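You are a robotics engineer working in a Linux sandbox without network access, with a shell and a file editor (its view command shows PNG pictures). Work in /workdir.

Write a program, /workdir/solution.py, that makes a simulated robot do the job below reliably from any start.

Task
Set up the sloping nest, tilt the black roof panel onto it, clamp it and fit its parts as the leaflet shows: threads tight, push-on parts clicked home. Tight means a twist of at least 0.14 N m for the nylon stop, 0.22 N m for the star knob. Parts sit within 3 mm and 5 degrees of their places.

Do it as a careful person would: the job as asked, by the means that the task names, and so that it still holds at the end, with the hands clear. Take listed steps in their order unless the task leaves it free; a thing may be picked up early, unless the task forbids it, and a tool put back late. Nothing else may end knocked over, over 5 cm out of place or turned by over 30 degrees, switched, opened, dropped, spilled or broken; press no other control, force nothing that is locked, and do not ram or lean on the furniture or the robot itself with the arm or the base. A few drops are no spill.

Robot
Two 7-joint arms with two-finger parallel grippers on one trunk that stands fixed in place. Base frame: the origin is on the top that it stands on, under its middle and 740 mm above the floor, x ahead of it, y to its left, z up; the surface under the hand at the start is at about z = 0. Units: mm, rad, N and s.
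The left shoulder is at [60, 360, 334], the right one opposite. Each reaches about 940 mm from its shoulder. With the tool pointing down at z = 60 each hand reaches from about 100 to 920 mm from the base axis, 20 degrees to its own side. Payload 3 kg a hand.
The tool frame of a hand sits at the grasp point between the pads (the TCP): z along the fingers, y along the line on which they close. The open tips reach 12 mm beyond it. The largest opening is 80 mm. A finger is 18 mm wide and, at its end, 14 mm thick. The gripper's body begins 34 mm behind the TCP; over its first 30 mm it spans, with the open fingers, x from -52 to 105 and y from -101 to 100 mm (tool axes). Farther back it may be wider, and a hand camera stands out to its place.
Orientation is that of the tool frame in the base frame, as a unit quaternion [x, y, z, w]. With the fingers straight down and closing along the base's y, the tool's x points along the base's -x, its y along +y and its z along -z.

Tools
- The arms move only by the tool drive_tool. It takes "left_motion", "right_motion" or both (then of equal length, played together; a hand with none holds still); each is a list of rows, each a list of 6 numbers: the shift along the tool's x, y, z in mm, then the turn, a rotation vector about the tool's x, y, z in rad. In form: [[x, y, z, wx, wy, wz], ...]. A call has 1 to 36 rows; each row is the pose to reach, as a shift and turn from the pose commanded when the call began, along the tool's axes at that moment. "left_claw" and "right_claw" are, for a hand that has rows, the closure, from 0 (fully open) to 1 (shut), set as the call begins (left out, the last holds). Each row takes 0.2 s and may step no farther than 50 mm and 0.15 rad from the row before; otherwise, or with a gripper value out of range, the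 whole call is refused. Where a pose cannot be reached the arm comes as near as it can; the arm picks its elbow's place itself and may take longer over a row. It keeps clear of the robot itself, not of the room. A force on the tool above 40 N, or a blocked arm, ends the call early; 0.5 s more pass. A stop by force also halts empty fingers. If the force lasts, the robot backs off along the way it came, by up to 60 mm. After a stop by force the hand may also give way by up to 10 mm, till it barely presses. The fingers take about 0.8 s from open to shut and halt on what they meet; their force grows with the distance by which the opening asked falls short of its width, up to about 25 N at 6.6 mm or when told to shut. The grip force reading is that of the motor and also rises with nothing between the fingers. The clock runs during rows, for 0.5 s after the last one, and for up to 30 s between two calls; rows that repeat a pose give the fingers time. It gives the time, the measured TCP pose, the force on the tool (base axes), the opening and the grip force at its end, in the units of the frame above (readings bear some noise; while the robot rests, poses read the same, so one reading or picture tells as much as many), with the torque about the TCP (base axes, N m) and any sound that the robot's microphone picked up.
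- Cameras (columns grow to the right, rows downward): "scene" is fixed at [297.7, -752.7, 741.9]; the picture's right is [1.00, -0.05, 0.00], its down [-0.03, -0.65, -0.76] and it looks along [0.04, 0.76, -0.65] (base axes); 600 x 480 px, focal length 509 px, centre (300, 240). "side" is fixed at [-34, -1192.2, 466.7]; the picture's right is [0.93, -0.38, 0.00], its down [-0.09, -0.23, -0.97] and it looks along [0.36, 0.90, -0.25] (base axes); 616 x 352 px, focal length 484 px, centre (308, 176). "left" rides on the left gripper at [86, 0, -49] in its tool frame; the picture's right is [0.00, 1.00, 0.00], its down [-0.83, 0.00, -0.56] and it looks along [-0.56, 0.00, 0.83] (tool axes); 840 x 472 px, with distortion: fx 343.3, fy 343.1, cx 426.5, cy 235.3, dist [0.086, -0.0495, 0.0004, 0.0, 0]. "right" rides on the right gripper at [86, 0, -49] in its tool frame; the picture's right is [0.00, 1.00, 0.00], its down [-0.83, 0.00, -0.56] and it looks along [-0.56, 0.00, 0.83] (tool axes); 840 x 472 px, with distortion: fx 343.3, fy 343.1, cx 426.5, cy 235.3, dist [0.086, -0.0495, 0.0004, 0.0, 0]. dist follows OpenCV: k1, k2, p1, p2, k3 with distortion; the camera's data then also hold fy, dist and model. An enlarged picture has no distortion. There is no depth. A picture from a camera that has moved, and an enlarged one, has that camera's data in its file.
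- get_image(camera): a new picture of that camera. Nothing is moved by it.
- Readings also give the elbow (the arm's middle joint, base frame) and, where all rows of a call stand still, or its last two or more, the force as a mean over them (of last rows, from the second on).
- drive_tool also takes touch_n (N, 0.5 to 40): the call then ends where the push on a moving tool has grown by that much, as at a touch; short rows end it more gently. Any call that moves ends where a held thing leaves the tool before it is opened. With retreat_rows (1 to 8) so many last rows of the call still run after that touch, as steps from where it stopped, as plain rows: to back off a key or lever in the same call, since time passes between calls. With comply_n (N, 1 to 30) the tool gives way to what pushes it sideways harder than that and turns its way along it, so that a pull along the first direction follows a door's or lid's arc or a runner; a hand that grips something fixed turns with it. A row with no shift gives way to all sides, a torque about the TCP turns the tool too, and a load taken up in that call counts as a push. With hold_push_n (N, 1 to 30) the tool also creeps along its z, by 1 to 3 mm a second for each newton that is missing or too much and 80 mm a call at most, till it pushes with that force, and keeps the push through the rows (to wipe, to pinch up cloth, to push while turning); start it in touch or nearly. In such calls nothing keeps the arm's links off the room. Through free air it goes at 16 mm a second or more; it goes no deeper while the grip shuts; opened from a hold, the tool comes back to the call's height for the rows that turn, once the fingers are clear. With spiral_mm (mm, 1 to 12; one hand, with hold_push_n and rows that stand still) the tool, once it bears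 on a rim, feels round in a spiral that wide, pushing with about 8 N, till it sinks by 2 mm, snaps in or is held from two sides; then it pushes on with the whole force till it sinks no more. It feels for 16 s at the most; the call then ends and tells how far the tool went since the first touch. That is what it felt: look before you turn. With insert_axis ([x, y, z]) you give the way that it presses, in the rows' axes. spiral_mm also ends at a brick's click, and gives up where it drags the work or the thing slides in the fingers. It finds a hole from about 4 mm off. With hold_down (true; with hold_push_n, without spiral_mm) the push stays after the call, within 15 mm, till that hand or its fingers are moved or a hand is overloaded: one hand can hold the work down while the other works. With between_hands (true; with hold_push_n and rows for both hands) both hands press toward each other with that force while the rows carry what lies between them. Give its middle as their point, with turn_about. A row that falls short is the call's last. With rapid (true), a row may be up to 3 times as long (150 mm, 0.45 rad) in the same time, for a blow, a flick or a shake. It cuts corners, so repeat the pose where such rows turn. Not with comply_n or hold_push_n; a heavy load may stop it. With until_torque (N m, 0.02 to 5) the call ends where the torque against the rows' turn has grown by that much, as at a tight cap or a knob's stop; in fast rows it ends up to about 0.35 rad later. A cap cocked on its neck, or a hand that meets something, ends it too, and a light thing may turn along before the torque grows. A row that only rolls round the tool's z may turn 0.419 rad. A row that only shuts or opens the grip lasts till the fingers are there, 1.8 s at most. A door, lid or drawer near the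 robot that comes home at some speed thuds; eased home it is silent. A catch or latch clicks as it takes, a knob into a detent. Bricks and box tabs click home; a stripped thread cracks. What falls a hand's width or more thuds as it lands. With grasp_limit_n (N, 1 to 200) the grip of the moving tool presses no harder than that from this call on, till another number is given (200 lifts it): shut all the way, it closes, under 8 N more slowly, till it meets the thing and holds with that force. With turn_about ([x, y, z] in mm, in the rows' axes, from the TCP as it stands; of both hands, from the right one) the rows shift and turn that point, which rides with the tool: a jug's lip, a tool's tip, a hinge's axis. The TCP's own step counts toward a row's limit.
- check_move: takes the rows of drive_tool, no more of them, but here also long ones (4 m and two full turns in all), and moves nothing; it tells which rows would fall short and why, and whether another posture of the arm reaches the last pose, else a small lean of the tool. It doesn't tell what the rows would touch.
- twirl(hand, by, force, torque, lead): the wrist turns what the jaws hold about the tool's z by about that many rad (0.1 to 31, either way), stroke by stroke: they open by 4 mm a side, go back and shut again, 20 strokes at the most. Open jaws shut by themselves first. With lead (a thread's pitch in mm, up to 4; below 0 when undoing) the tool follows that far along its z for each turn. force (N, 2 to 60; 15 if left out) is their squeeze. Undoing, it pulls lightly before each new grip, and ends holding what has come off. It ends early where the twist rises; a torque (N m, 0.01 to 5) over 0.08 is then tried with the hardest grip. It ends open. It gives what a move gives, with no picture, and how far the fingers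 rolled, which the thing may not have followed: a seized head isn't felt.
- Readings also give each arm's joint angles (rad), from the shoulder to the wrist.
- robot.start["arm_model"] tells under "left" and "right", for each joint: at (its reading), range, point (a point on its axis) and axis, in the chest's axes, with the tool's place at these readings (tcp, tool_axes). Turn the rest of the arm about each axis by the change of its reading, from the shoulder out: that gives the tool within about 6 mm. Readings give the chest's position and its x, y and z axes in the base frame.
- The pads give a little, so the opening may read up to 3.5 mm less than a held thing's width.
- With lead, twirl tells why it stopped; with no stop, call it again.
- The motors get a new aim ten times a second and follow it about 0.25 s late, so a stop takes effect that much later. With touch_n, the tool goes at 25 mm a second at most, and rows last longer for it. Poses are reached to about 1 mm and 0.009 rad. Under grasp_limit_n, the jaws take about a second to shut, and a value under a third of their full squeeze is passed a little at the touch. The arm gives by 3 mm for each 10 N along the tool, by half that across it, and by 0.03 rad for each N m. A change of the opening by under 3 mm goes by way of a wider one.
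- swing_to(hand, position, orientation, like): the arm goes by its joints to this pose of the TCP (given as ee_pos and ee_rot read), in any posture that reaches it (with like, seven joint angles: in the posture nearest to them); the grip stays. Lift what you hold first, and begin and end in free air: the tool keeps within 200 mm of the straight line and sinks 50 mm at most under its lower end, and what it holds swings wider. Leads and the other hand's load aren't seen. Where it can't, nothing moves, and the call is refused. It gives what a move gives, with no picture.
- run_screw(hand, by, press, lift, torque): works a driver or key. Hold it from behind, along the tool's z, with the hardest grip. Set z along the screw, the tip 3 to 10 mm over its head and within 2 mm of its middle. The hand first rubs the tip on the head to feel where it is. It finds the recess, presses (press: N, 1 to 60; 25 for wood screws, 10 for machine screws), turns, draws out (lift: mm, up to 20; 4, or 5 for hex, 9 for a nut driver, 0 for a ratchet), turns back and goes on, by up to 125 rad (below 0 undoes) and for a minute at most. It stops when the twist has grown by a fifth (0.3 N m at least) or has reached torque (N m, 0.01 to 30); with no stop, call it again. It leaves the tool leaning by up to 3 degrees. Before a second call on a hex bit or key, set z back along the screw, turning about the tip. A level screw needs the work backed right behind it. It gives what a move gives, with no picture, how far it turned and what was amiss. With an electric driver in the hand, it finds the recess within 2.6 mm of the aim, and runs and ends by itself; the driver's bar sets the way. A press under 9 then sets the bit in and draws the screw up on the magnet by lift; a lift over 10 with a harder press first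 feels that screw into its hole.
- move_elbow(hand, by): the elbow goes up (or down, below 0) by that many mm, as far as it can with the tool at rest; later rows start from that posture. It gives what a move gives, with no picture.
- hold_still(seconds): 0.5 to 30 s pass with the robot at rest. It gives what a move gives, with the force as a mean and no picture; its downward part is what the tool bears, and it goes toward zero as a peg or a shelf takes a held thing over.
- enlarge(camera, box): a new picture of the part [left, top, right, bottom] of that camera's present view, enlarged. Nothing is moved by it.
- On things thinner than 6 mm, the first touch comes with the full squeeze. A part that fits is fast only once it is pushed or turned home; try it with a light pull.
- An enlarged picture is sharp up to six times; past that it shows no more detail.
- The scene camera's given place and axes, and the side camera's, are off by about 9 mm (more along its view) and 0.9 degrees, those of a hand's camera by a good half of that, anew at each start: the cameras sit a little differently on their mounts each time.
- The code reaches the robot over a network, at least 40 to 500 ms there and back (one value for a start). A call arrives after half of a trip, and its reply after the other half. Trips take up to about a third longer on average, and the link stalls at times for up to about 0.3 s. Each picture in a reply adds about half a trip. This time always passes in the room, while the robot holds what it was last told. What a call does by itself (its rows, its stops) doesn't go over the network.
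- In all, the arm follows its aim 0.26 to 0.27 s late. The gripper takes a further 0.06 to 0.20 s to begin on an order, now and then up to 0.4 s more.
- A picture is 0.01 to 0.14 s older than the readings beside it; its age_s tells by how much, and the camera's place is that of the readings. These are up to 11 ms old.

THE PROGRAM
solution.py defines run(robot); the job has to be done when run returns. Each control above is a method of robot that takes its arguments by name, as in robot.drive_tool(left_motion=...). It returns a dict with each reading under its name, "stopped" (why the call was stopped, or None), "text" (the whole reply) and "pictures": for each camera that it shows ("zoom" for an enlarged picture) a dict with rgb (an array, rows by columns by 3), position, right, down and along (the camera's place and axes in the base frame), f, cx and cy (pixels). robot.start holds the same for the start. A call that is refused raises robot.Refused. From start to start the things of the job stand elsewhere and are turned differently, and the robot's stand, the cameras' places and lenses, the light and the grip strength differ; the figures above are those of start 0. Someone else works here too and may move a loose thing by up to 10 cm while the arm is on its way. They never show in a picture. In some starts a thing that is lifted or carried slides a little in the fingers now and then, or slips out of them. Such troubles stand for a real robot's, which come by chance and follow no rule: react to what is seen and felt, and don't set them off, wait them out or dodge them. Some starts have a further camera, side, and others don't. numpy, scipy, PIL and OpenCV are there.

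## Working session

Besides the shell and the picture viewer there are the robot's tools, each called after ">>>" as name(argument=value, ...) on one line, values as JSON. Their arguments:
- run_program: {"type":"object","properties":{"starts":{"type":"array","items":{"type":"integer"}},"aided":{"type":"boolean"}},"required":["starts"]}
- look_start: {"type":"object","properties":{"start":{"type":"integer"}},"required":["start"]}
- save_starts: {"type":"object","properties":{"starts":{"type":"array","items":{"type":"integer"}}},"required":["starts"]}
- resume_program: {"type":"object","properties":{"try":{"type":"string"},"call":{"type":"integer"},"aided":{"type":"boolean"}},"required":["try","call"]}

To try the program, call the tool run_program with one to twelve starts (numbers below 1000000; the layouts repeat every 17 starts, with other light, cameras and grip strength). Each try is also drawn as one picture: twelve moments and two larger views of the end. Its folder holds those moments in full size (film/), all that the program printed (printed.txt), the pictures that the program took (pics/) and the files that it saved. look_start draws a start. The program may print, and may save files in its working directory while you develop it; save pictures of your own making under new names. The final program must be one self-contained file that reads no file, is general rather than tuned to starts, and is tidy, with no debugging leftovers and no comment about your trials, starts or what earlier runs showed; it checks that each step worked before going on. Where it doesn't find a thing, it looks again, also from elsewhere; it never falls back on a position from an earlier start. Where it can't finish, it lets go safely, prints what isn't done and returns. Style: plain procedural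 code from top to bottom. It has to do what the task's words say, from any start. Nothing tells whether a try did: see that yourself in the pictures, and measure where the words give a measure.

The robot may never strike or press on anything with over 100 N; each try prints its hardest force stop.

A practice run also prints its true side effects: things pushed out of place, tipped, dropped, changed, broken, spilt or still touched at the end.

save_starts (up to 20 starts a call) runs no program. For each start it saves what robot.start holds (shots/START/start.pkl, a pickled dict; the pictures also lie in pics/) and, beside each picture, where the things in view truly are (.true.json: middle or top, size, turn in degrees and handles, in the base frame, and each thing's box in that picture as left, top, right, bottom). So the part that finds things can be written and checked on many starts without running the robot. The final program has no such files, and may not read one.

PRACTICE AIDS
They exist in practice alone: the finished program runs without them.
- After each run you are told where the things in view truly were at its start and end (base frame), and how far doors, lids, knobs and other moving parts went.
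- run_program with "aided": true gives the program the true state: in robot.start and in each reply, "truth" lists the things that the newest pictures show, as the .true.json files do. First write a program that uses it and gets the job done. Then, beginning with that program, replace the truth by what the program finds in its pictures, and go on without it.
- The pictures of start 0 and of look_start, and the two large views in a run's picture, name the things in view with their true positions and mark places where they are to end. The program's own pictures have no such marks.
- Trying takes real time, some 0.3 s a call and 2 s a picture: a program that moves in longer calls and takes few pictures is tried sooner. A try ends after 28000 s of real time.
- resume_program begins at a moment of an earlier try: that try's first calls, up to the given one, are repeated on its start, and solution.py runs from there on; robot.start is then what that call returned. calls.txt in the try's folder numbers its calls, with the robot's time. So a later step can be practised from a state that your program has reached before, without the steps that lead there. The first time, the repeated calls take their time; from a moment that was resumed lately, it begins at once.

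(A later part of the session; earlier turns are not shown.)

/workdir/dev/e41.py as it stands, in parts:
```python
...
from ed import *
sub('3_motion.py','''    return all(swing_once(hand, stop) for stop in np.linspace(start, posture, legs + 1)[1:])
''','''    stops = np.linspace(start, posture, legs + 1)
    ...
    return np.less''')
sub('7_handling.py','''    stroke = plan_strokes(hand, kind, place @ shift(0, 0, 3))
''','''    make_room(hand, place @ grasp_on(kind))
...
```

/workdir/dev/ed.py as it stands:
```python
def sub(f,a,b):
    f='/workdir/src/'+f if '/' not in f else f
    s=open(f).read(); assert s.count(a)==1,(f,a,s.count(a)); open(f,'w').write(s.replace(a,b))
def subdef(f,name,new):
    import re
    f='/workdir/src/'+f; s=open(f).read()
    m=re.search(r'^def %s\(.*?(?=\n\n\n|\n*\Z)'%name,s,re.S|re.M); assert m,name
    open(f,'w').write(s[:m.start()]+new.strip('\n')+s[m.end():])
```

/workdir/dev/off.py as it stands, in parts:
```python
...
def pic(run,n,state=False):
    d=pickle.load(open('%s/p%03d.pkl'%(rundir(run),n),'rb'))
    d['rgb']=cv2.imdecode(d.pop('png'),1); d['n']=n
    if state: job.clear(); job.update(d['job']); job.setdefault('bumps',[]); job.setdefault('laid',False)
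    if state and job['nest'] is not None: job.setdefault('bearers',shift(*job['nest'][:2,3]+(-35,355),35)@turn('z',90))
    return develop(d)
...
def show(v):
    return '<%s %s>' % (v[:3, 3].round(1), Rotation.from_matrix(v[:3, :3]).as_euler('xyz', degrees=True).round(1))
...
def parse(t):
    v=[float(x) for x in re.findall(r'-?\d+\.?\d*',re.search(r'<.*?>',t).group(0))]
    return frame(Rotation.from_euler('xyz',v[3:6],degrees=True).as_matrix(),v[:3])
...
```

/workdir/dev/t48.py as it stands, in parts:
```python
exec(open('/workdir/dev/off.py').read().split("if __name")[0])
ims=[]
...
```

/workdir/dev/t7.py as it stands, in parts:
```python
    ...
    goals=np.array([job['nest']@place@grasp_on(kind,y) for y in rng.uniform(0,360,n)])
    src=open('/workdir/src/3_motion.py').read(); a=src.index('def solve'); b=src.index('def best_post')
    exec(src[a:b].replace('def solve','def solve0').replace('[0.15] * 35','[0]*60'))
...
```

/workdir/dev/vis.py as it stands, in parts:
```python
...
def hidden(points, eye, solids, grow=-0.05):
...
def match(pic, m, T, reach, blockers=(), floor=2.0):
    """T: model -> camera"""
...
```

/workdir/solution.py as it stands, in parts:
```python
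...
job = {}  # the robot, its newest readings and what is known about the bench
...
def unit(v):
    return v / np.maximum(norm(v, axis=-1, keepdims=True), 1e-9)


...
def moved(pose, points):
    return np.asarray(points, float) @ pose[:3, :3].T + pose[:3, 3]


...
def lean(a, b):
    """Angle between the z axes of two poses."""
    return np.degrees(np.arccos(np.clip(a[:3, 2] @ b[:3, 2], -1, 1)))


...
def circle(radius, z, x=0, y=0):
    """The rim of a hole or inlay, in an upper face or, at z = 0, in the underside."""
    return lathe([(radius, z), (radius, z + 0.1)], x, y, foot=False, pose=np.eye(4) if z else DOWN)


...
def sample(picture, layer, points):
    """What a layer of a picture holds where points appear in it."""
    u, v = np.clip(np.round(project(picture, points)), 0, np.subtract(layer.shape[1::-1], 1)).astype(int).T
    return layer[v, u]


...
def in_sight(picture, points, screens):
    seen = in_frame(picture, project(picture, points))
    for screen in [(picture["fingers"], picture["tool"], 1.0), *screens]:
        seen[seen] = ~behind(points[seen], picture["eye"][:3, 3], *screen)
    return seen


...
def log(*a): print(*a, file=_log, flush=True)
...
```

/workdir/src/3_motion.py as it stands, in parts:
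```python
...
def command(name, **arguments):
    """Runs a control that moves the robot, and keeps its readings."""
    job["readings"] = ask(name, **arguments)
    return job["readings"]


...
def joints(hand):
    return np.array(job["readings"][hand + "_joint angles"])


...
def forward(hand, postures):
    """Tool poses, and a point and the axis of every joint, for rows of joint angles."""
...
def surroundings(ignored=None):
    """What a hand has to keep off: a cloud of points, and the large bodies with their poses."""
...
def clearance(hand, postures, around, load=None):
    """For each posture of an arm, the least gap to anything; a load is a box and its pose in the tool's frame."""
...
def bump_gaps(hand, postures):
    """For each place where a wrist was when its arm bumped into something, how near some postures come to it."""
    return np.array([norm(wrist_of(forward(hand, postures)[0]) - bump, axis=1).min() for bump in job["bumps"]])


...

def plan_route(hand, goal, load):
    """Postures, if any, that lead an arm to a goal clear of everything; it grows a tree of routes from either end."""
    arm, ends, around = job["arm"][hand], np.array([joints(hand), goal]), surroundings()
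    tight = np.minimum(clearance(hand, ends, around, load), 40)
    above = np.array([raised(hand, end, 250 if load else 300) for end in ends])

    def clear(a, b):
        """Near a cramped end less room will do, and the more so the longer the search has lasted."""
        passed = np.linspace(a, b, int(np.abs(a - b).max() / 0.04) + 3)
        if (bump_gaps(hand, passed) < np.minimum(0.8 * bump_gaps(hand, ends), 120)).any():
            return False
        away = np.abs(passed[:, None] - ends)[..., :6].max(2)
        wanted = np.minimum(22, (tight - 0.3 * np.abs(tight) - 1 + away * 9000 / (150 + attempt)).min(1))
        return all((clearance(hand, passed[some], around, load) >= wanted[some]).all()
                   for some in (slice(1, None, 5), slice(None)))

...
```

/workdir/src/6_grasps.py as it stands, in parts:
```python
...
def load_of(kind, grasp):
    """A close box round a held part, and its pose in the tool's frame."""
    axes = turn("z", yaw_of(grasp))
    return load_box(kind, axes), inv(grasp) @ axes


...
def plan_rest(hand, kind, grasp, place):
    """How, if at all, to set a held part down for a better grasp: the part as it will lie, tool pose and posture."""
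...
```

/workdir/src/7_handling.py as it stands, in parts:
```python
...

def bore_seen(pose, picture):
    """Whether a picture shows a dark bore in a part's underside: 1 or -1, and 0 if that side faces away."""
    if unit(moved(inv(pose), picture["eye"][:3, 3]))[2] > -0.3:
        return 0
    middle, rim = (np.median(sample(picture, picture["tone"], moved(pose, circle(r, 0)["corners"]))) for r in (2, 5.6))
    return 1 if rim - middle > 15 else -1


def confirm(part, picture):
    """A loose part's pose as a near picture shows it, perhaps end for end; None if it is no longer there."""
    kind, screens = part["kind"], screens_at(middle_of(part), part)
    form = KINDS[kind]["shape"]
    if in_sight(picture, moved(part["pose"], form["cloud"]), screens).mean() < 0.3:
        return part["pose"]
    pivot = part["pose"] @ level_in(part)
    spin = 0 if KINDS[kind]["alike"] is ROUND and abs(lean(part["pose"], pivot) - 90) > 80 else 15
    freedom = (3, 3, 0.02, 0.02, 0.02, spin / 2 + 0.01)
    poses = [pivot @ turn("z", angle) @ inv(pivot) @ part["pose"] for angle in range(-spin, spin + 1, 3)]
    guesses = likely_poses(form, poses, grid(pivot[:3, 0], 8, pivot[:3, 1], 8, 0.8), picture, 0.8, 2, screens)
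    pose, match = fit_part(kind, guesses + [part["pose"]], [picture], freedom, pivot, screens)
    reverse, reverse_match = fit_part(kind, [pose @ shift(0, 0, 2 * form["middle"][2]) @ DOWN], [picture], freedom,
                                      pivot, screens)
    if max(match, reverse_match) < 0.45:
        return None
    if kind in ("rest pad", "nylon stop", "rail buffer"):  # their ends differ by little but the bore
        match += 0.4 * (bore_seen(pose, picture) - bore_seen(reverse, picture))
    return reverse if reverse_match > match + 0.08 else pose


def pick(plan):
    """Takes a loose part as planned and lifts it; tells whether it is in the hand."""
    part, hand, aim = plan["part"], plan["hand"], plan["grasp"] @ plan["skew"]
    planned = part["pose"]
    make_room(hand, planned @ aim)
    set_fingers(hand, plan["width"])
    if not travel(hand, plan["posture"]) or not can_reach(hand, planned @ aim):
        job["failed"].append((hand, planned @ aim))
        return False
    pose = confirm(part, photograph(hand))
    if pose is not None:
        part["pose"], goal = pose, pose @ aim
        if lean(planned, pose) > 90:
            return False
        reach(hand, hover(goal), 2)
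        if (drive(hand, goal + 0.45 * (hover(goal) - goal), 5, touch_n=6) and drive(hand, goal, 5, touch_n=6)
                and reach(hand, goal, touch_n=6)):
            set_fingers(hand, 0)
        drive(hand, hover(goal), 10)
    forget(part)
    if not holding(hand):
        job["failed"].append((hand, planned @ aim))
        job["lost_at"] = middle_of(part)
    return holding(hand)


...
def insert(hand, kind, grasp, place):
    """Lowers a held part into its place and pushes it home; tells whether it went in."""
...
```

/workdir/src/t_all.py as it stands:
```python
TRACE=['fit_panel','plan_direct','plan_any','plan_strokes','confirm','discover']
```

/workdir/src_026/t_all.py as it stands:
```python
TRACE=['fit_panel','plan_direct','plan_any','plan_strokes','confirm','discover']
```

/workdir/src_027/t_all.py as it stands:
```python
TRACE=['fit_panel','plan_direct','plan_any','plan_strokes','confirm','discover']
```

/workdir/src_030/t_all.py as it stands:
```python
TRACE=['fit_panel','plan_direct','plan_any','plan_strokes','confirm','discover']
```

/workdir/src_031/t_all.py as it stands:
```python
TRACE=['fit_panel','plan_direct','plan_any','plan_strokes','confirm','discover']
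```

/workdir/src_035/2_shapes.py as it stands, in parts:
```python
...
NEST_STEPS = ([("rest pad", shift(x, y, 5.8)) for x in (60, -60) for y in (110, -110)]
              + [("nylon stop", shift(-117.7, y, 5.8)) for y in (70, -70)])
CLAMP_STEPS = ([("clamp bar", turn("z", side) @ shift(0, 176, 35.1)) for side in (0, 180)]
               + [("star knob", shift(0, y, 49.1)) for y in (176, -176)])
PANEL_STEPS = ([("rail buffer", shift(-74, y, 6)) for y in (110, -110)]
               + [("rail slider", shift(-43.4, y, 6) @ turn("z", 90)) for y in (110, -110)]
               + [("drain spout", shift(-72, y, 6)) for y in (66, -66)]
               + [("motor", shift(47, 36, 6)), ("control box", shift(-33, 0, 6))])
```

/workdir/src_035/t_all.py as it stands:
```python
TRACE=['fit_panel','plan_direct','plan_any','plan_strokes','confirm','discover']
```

View /workdir/v/a.png

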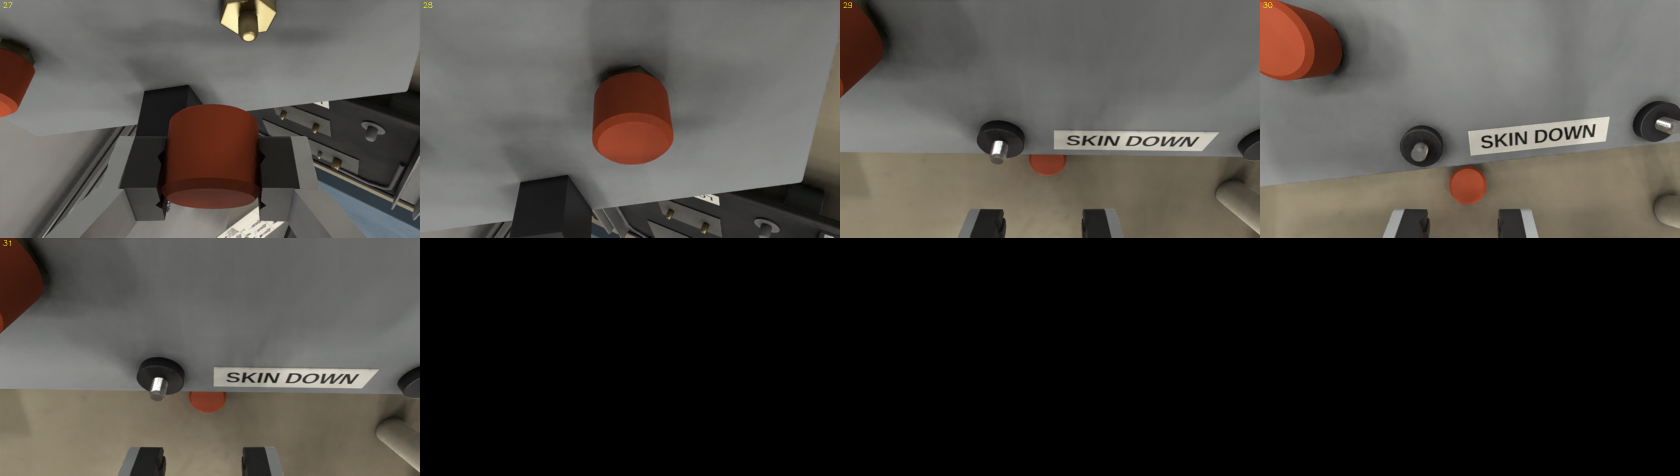

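```bash
cd /workdir && python - <<'E'
import sys; sys.path.insert(0,'/workdir/dev')
from ed import *
subdef('7_handling.py','bore_seen','''
def bore_seen(pose, picture, screens):
    """Whether a picture shows a dark bore in a part's underside: 1 or -1, and 0 if that side is hidden."""
    middle, rim, border = (moved(pose, circle(radius, 0)["corners"]) for radius in (2, 5.6, 7))
    if unit(moved(inv(pose), picture["eye"][:3, 3]))[2] > -0.3 or not in_sight(picture, border, screens).all():
        return 0
    middle_tone, rim_tone = (np.median(sample(picture, picture["tone"], ring)) for ring in (middle, rim))
    return 1 if rim_tone - middle_tone > 15 else -1
''')
sub('7_handling.py','bore_seen(pose, picture) - bore_seen(reverse, picture))','bore_seen(pose, picture, screens) - bore_seen(reverse, picture, screens))')
sub('7_handling.py','''        if lean(planned, pose) > 90:
            return False
''','''        if lean(planned, pose) > 90:
            job["failed"].append((hand, planned @ aim))
            return False
''')
E
cat > dev/t49.py <<'E'
exec(open('/workdir/dev/off.py').read().split("if __name")[0])
# replay all confirm calls; report changes of verdict
N=0
for d in sorted(sum((glob.glob('/workdir/runs/%s*'%a) for a in sys.argv[1:]),[])):
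    L=open(d+'/log.txt').read()
    for m in re.finditer(r'PIC (\d+) \S*pick\n  = confirm (.*) [\d.]+s',L):
        pl=re.findall(r'= plan_(?:any|direct) \{\{(\w+ ?\w*) (<.*?>)',L[:m.start()])[-1]
        if pl[0] not in ("rest pad", "nylon stop", "rail buffer"): continue
        p=pic(d,int(m[1]),True); part=min(job['loose'],key=lambda q: norm(q['pose'][:3,3]-parse(pl[1])[:3,3])); N+=1
        new=confirm(part,p); old=None if m[2]=='None' else parse(m[2])
        if new is not None and old is not None and (lean(new,old)>90 or lean(new,part['pose'])>90): print(d[14:],m[1],pl[0],'planned',show(part['pose']),'old flip',lean(old,part['pose'])>90,'new flip',lean(new,part['pose'])>90)
print(N)
E
for b in 035 031 027 026 025 023; do python dev/t49.py $b & done; wait; ./mk.sh final; awk 'length>120' solution.py
```

```text
0
0
0
035_start373 29 rest pad planned <[299.1  97.7   0.1] [ 0.  -0.   0.7]> old flip True new flip False
035_start373 30 rest pad planned <[300.2  97.6  22. ] [-180.     0.  -179.3]> old flip True new flip True
035_start373 31 rest pad planned <[299.2  97.6   0.1] [-0.  -0.   0.7]> old flip True new flip False
035_start373 32 rest pad planned <[300.2  97.7  22. ] [-180.     0.  -179.3]> old flip True new flip True
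118
104
106
```

```bash
cd /workdir && cat > dev/t50.py <<'E'
import glob,re,numpy as np,sys
H=[]
for d in sorted(sum((glob.glob('/workdir/runs/%s*'%a) for a in sys.argv[1:]),[])):
    cur=[]
    for l in open(d+'/log.txt'):
        m=re.match(r'(\d+) ([\d.]+) (carry|set_down)/travel/swing/swing_once \w .*?\[([-\d. ]+)\] F',l)
        if m: cur.append(np.array(m[4].split(),float))
        elif cur and 'REFUSED' not in l:
            c=np.array(cur); H.append(c[:,2].max())
            if H[-1]>380 or c[:,0].min()<60 or c[:,0].max()>700 or c[:,1].min()<-480 or c[:,1].max()>680: print(d[14:],*c.round().astype(int).tolist())
            cur=[]
print(len(H),np.histogram(H,[0,200,260,300,340,380,450,900])[0])
E
python dev/t50.py 031 035
```

```text
031_start354 [445, 583, 279] [520, 596, 648] [673, 428, 555] [692, 155, 561] [549, -69, 698] [566, -201, 689] [611, -256, 557] [509, -254, 96]
031_start355 [588, -268, 688] [434, 119, 226]
031_start356 [631, -237, 438] [430, 69, 233]
031_start358 [255, 466, 126] [400, 577, 172] [614, 269, 316] [595, 26, 497] [636, -92, 443] [626, -157, 387] [460, -285, 151] [616, -145, 94]
031_start358 [520, 94, 383] [654, -164, 330] [620, -142, 94]
031_start358 [507, -110, 392] [350, 83, 268] [269, 90, 181]
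031_start360 [593, -154, 250] [258, 194, 498] [434, 170, 224]
031_start364 [446, 153, 353] [506, -253, 528] [552, -236, 391]
031_start364 [565, -235, 413]
031_start364 [576, -224, 428]
031_start364 [563, -219, 423] [566, -219, 419]
031_start364 [566, -218, 419]
031_start364 [568, -159, 541] [604, -170, 379]
031_start364 [611, -168, 383]
031_start364 [298, 307, 170] [386, 275, 254] [546, 198, 344] [613, 133, 387] [671, -103, 461] [491, -222, 97]
031_start364 [548, -139, 112] [695, -114, 524] [381, 219, 234]
031_start371 [454, 761, 250] [592, 744, 402] [734, 372, 514]
031_start371 [695, 139, 455] [446, -86, 250] [446, -85, 98]
031_start371 [498, -146, 236] [383, 242, 409] [281, 267, 167]
035_start372 [635, -202, 250] [565, -182, 204] [685, -158, 410] [433, 119, 225]
035_start373 [423, -601, 169] [548, -289, 226] [405, 67, 296] [381, 225, 223]
035_start375 [537, 64, 380] [532, -118, 294] [619, -138, 94]
035_start375 [239, 479, 133] [522, 450, 302] [617, 247, 637] [657, 90, 556] [652, 36, 500] [501, -96, 240] [612, -146, 92]
035_start381 [516, -166, 140] [624, -90, 399] [380, 221, 232]
035_start384 [119, 41, 145] [256, 144, 412] [474, -426, 209] [505, -335, 74] [637, -270, 97]
035_start384 [610, -242, 111] [564, -268, 415] [251, 30, 250] [252, 30, 124]
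035_start388 [233, 357, 390] [405, 105, 269]
035_start392 [257, 404, 126] [543, 483, 247] [453, -61, 398] [547, -141, 438] [604, -137, 424] [563, -98, 250] [614, -145, 96]
035_start392 [584, -323, 91] [429, -194, 180] [608, -138, 485] [306, 310, 145]
035_start398 [494, 595, 243] [655, 270, 436] [605, 74, 596] [635, -124, 422] [494, -222, 97]
035_start405 [499, -145, 236] [382, 242, 408] [280, 265, 166]
035_start405 [544, -217, 232] [429, 188, 401] [379, 220, 232]
455 [ 65 296  41   9  13  18  13]
```

```bash
cd /workdir && python - <<'E'
import sys; sys.path.insert(0,'/workdir/dev')
from ed import *
sub('3_motion.py','''        """Near a cramped end less room will do, and the more so the longer the search has lasted."""
''','''        """Near a cramped end less room will do, and a load stays low; a long search gets less strict about both."""
''')
sub('3_motion.py','''        if (bump_gaps(hand, passed) < np.minimum(0.8 * bump_gaps(hand, ends), 120)).any():
            return False
''','''        too_high = load and forward(hand, passed)[0][:, 2, 3].max() > ceiling + attempt
        if too_high or (bump_gaps(hand, passed) < np.minimum(0.8 * bump_gaps(hand, ends), 120)).any():
            return False
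''')
sub('3_motion.py','''300) for end in ends])
''','''300) for end in ends])
    ceiling = forward(hand, above)[0][:, 2, 3].max() + 80
''')
E
cat > dev/t51.py <<'E'
src=open('/workdir/dev/off.py').read().split("if __name")[0]
exec(src)
import time
code=open('/workdir/src/3_motion.py').read(); f=re.search(r'^def plan_route.*?(?=\n\n\n)',code,re.S|re.M)[0]
exec(f.replace('plan_route','old_route').replace('.max() + 80','.max() + 8000'))
R=[]
for d in sorted(sum((glob.glob('/workdir/runs/%s*'%a) for a in sys.argv[1:]),[])):
    L=open(d+'/log.txt').read()
    for m in re.finditer(r'PIC (\d+) \S*(fasten|set_down)/in_hand',L):
        pl=re.findall(r'= plan_(?:any|direct) \{\{(\w+ ?\w*) .* grasp (<.*?>)',L[:m.start()])[-1]; n=int(m[1]); kind,grasp=pl[0],parse(pl[1])
        p=pic(d,n,True); hand=p['hand']
        if m[2]=='fasten':
            b=pic(d,n-1)
            if not b['stack'].endswith('pick'): continue
            goal=joints(hand); job['readings'][hand+'_joint angles']=b['job']['readings'][hand+'_joint angles']
        else:
            job['fitted'] and None
            steps=NEST_STEPS+CLAMP_STEPS+PANEL_STEPS; k=len(job['fitted'])
            r=plan_rest(hand,kind,grasp,(job['nest'] if k<10 else job['panel'])@steps[k][1])
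            if not r: continue
            goal=r[2]
        out=[]
        for fn in (old_route,plan_route):
            job['dice']=np.random.default_rng(1); t=time.time(); r=fn(hand,goal,load_of(kind,grasp)); t=time.time()-t; qs=[joints(hand)]+r
            P=np.concatenate([np.linspace(a,b,20) for a,b in zip(qs,qs[1:])]) if r else [goal]
            out+=[len(r),forward(hand,P)[0][:,2,3].max(),t,sum(np.abs(np.diff(qs,axis=0)).max(1)) if r else 0, clearance(hand,P,surroundings(),load_of(kind,grasp)).min()]
        R.append(out)
        if out[1]>335 or not out[5]: print(d[14:],n,kind,np.round(out).astype(int),flush=True)
E
for b in "035_start37" "035_start38" "035_start39" "035_start4" "031_start35" "031_start36" "031_start37"; do timeout 500 python dev/t51.py $b & done; wait
```

```text
035_start381 27 rest pad [  3 379   3   2   8   4 250   3   2   8]
035_start405 30 rest pad [  4 508   6   3   7   5 293   6   4   7]
035_start392 27 rest pad [  4 540  11   4  22   5 259   9   4  22]
035_start381 37 rest pad [  3 345   2   2  15   3 345   3   2  15]
031_start371 30 rest pad [  5 368  10   4  10   5 412  13   4  10]
035_start392 29 rest pad [  2 404   4   2  28   2 336   4   2  29]
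035_start372 71 drain spout [  3 354   2   2  24   3 354   2   2  24]
035_start372 77 motor [  4 549   4   2  22   3 315   4   2  23]
035_start392 32 rest pad [  3 382   6   2   6   3 318   5   2   6]
035_start381 66 rail buffer [  3 346   3   2  22   3 346   3   2  22]
035_start373 53 star knob [  3 364   6   2  30   3 364   5   2  30]
031_start371 80 motor [  3 341   4   2  18   3 341   4   2  18]
035_start381 86 motor [  3 345   4   2  21   3 345   4   2  21]
031_start361 77 motor [  3 459   5   3  18   3 304   5   2  23]
035_start405 83 motor [  3 341   4   2  17   3 341   4   2  17]
031_start364 24 rest pad [  3 433   1   2  24   3 257   2   2  27]
031_start364 25 rest pad [  2 421   0   2 -43   2 421   0   2 -43]
031_start364 26 rest pad [  1 374   0   1 -32   1 374   0   1 -32]
035_start375 27 rest pad [  3 346   4   2   8   3 266   3   2   8]
031_start354 30 rest pad [  4 377   9   3   2   4 366  11   4   2]
031_start364 31 rest pad [  3 360   2   1  13   3 283   2   2  13]
035_start375 29 rest pad [  2 411   4   2  27   2 336   3   1  30]
035_start398 24 rest pad [  2 350   2   1  14   2 350   2   1  14]
031_start364 36 rest pad [  4 476   4   3   7   3 408  10   3   7]
035_start375 32 rest pad [  4 372  11   3  22   3 392   9   3  23]
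031_start355 77 motor [  3 345   2   2  23   3 345   2   2  23]
035_start398 40 rest pad [  4 338   4   4  12   5 259   5   3  12]
031_start356 49 star knob [  3 688   4   2  24   3 366   4   2  30]
035_start383 89 motor [  4 343   3   2  18   4 343   3   2  18]
035_start398 87 motor [  3 345   3   2  21   3 345   3   2  21]
035_start377 80 motor [  4 595   3   2  10   2 336   2   1  10]
031_start364 101 motor [  3 345   2   2  22   3 345   2   2  22]
031_start358 27 rest pad [  5 644  11   4  21   5 344   9   4  21]
035_start378 80 motor [  3 460   3   3  17   3 305   3   2  21]
031_start358 29 rest pad [  2 427   3   2  23   2 339   2   1  26]
031_start358 32 rest pad [  3 384   3   2  11   3 317   2   2  11]
031_start366 79 motor [  4 344   1   2  18   4 344   1   2  18]
035_start388 30 rest pad [  3 478   0   2   5   3 250   1   2   5]
035_start388 35 rest pad [  3 358   1   2   6   4 322   1   2   6]
031_start359 77 motor [  3 373   1   2  19   2 325   1   2  19]
```

```bash
cd /workdir && ./mk.sh final; awk 'length>120' solution.py; ./mk.sh t_all.py >/dev/null; rm -rf src_036; cp -r src src_036
```

```text
(no output)
```

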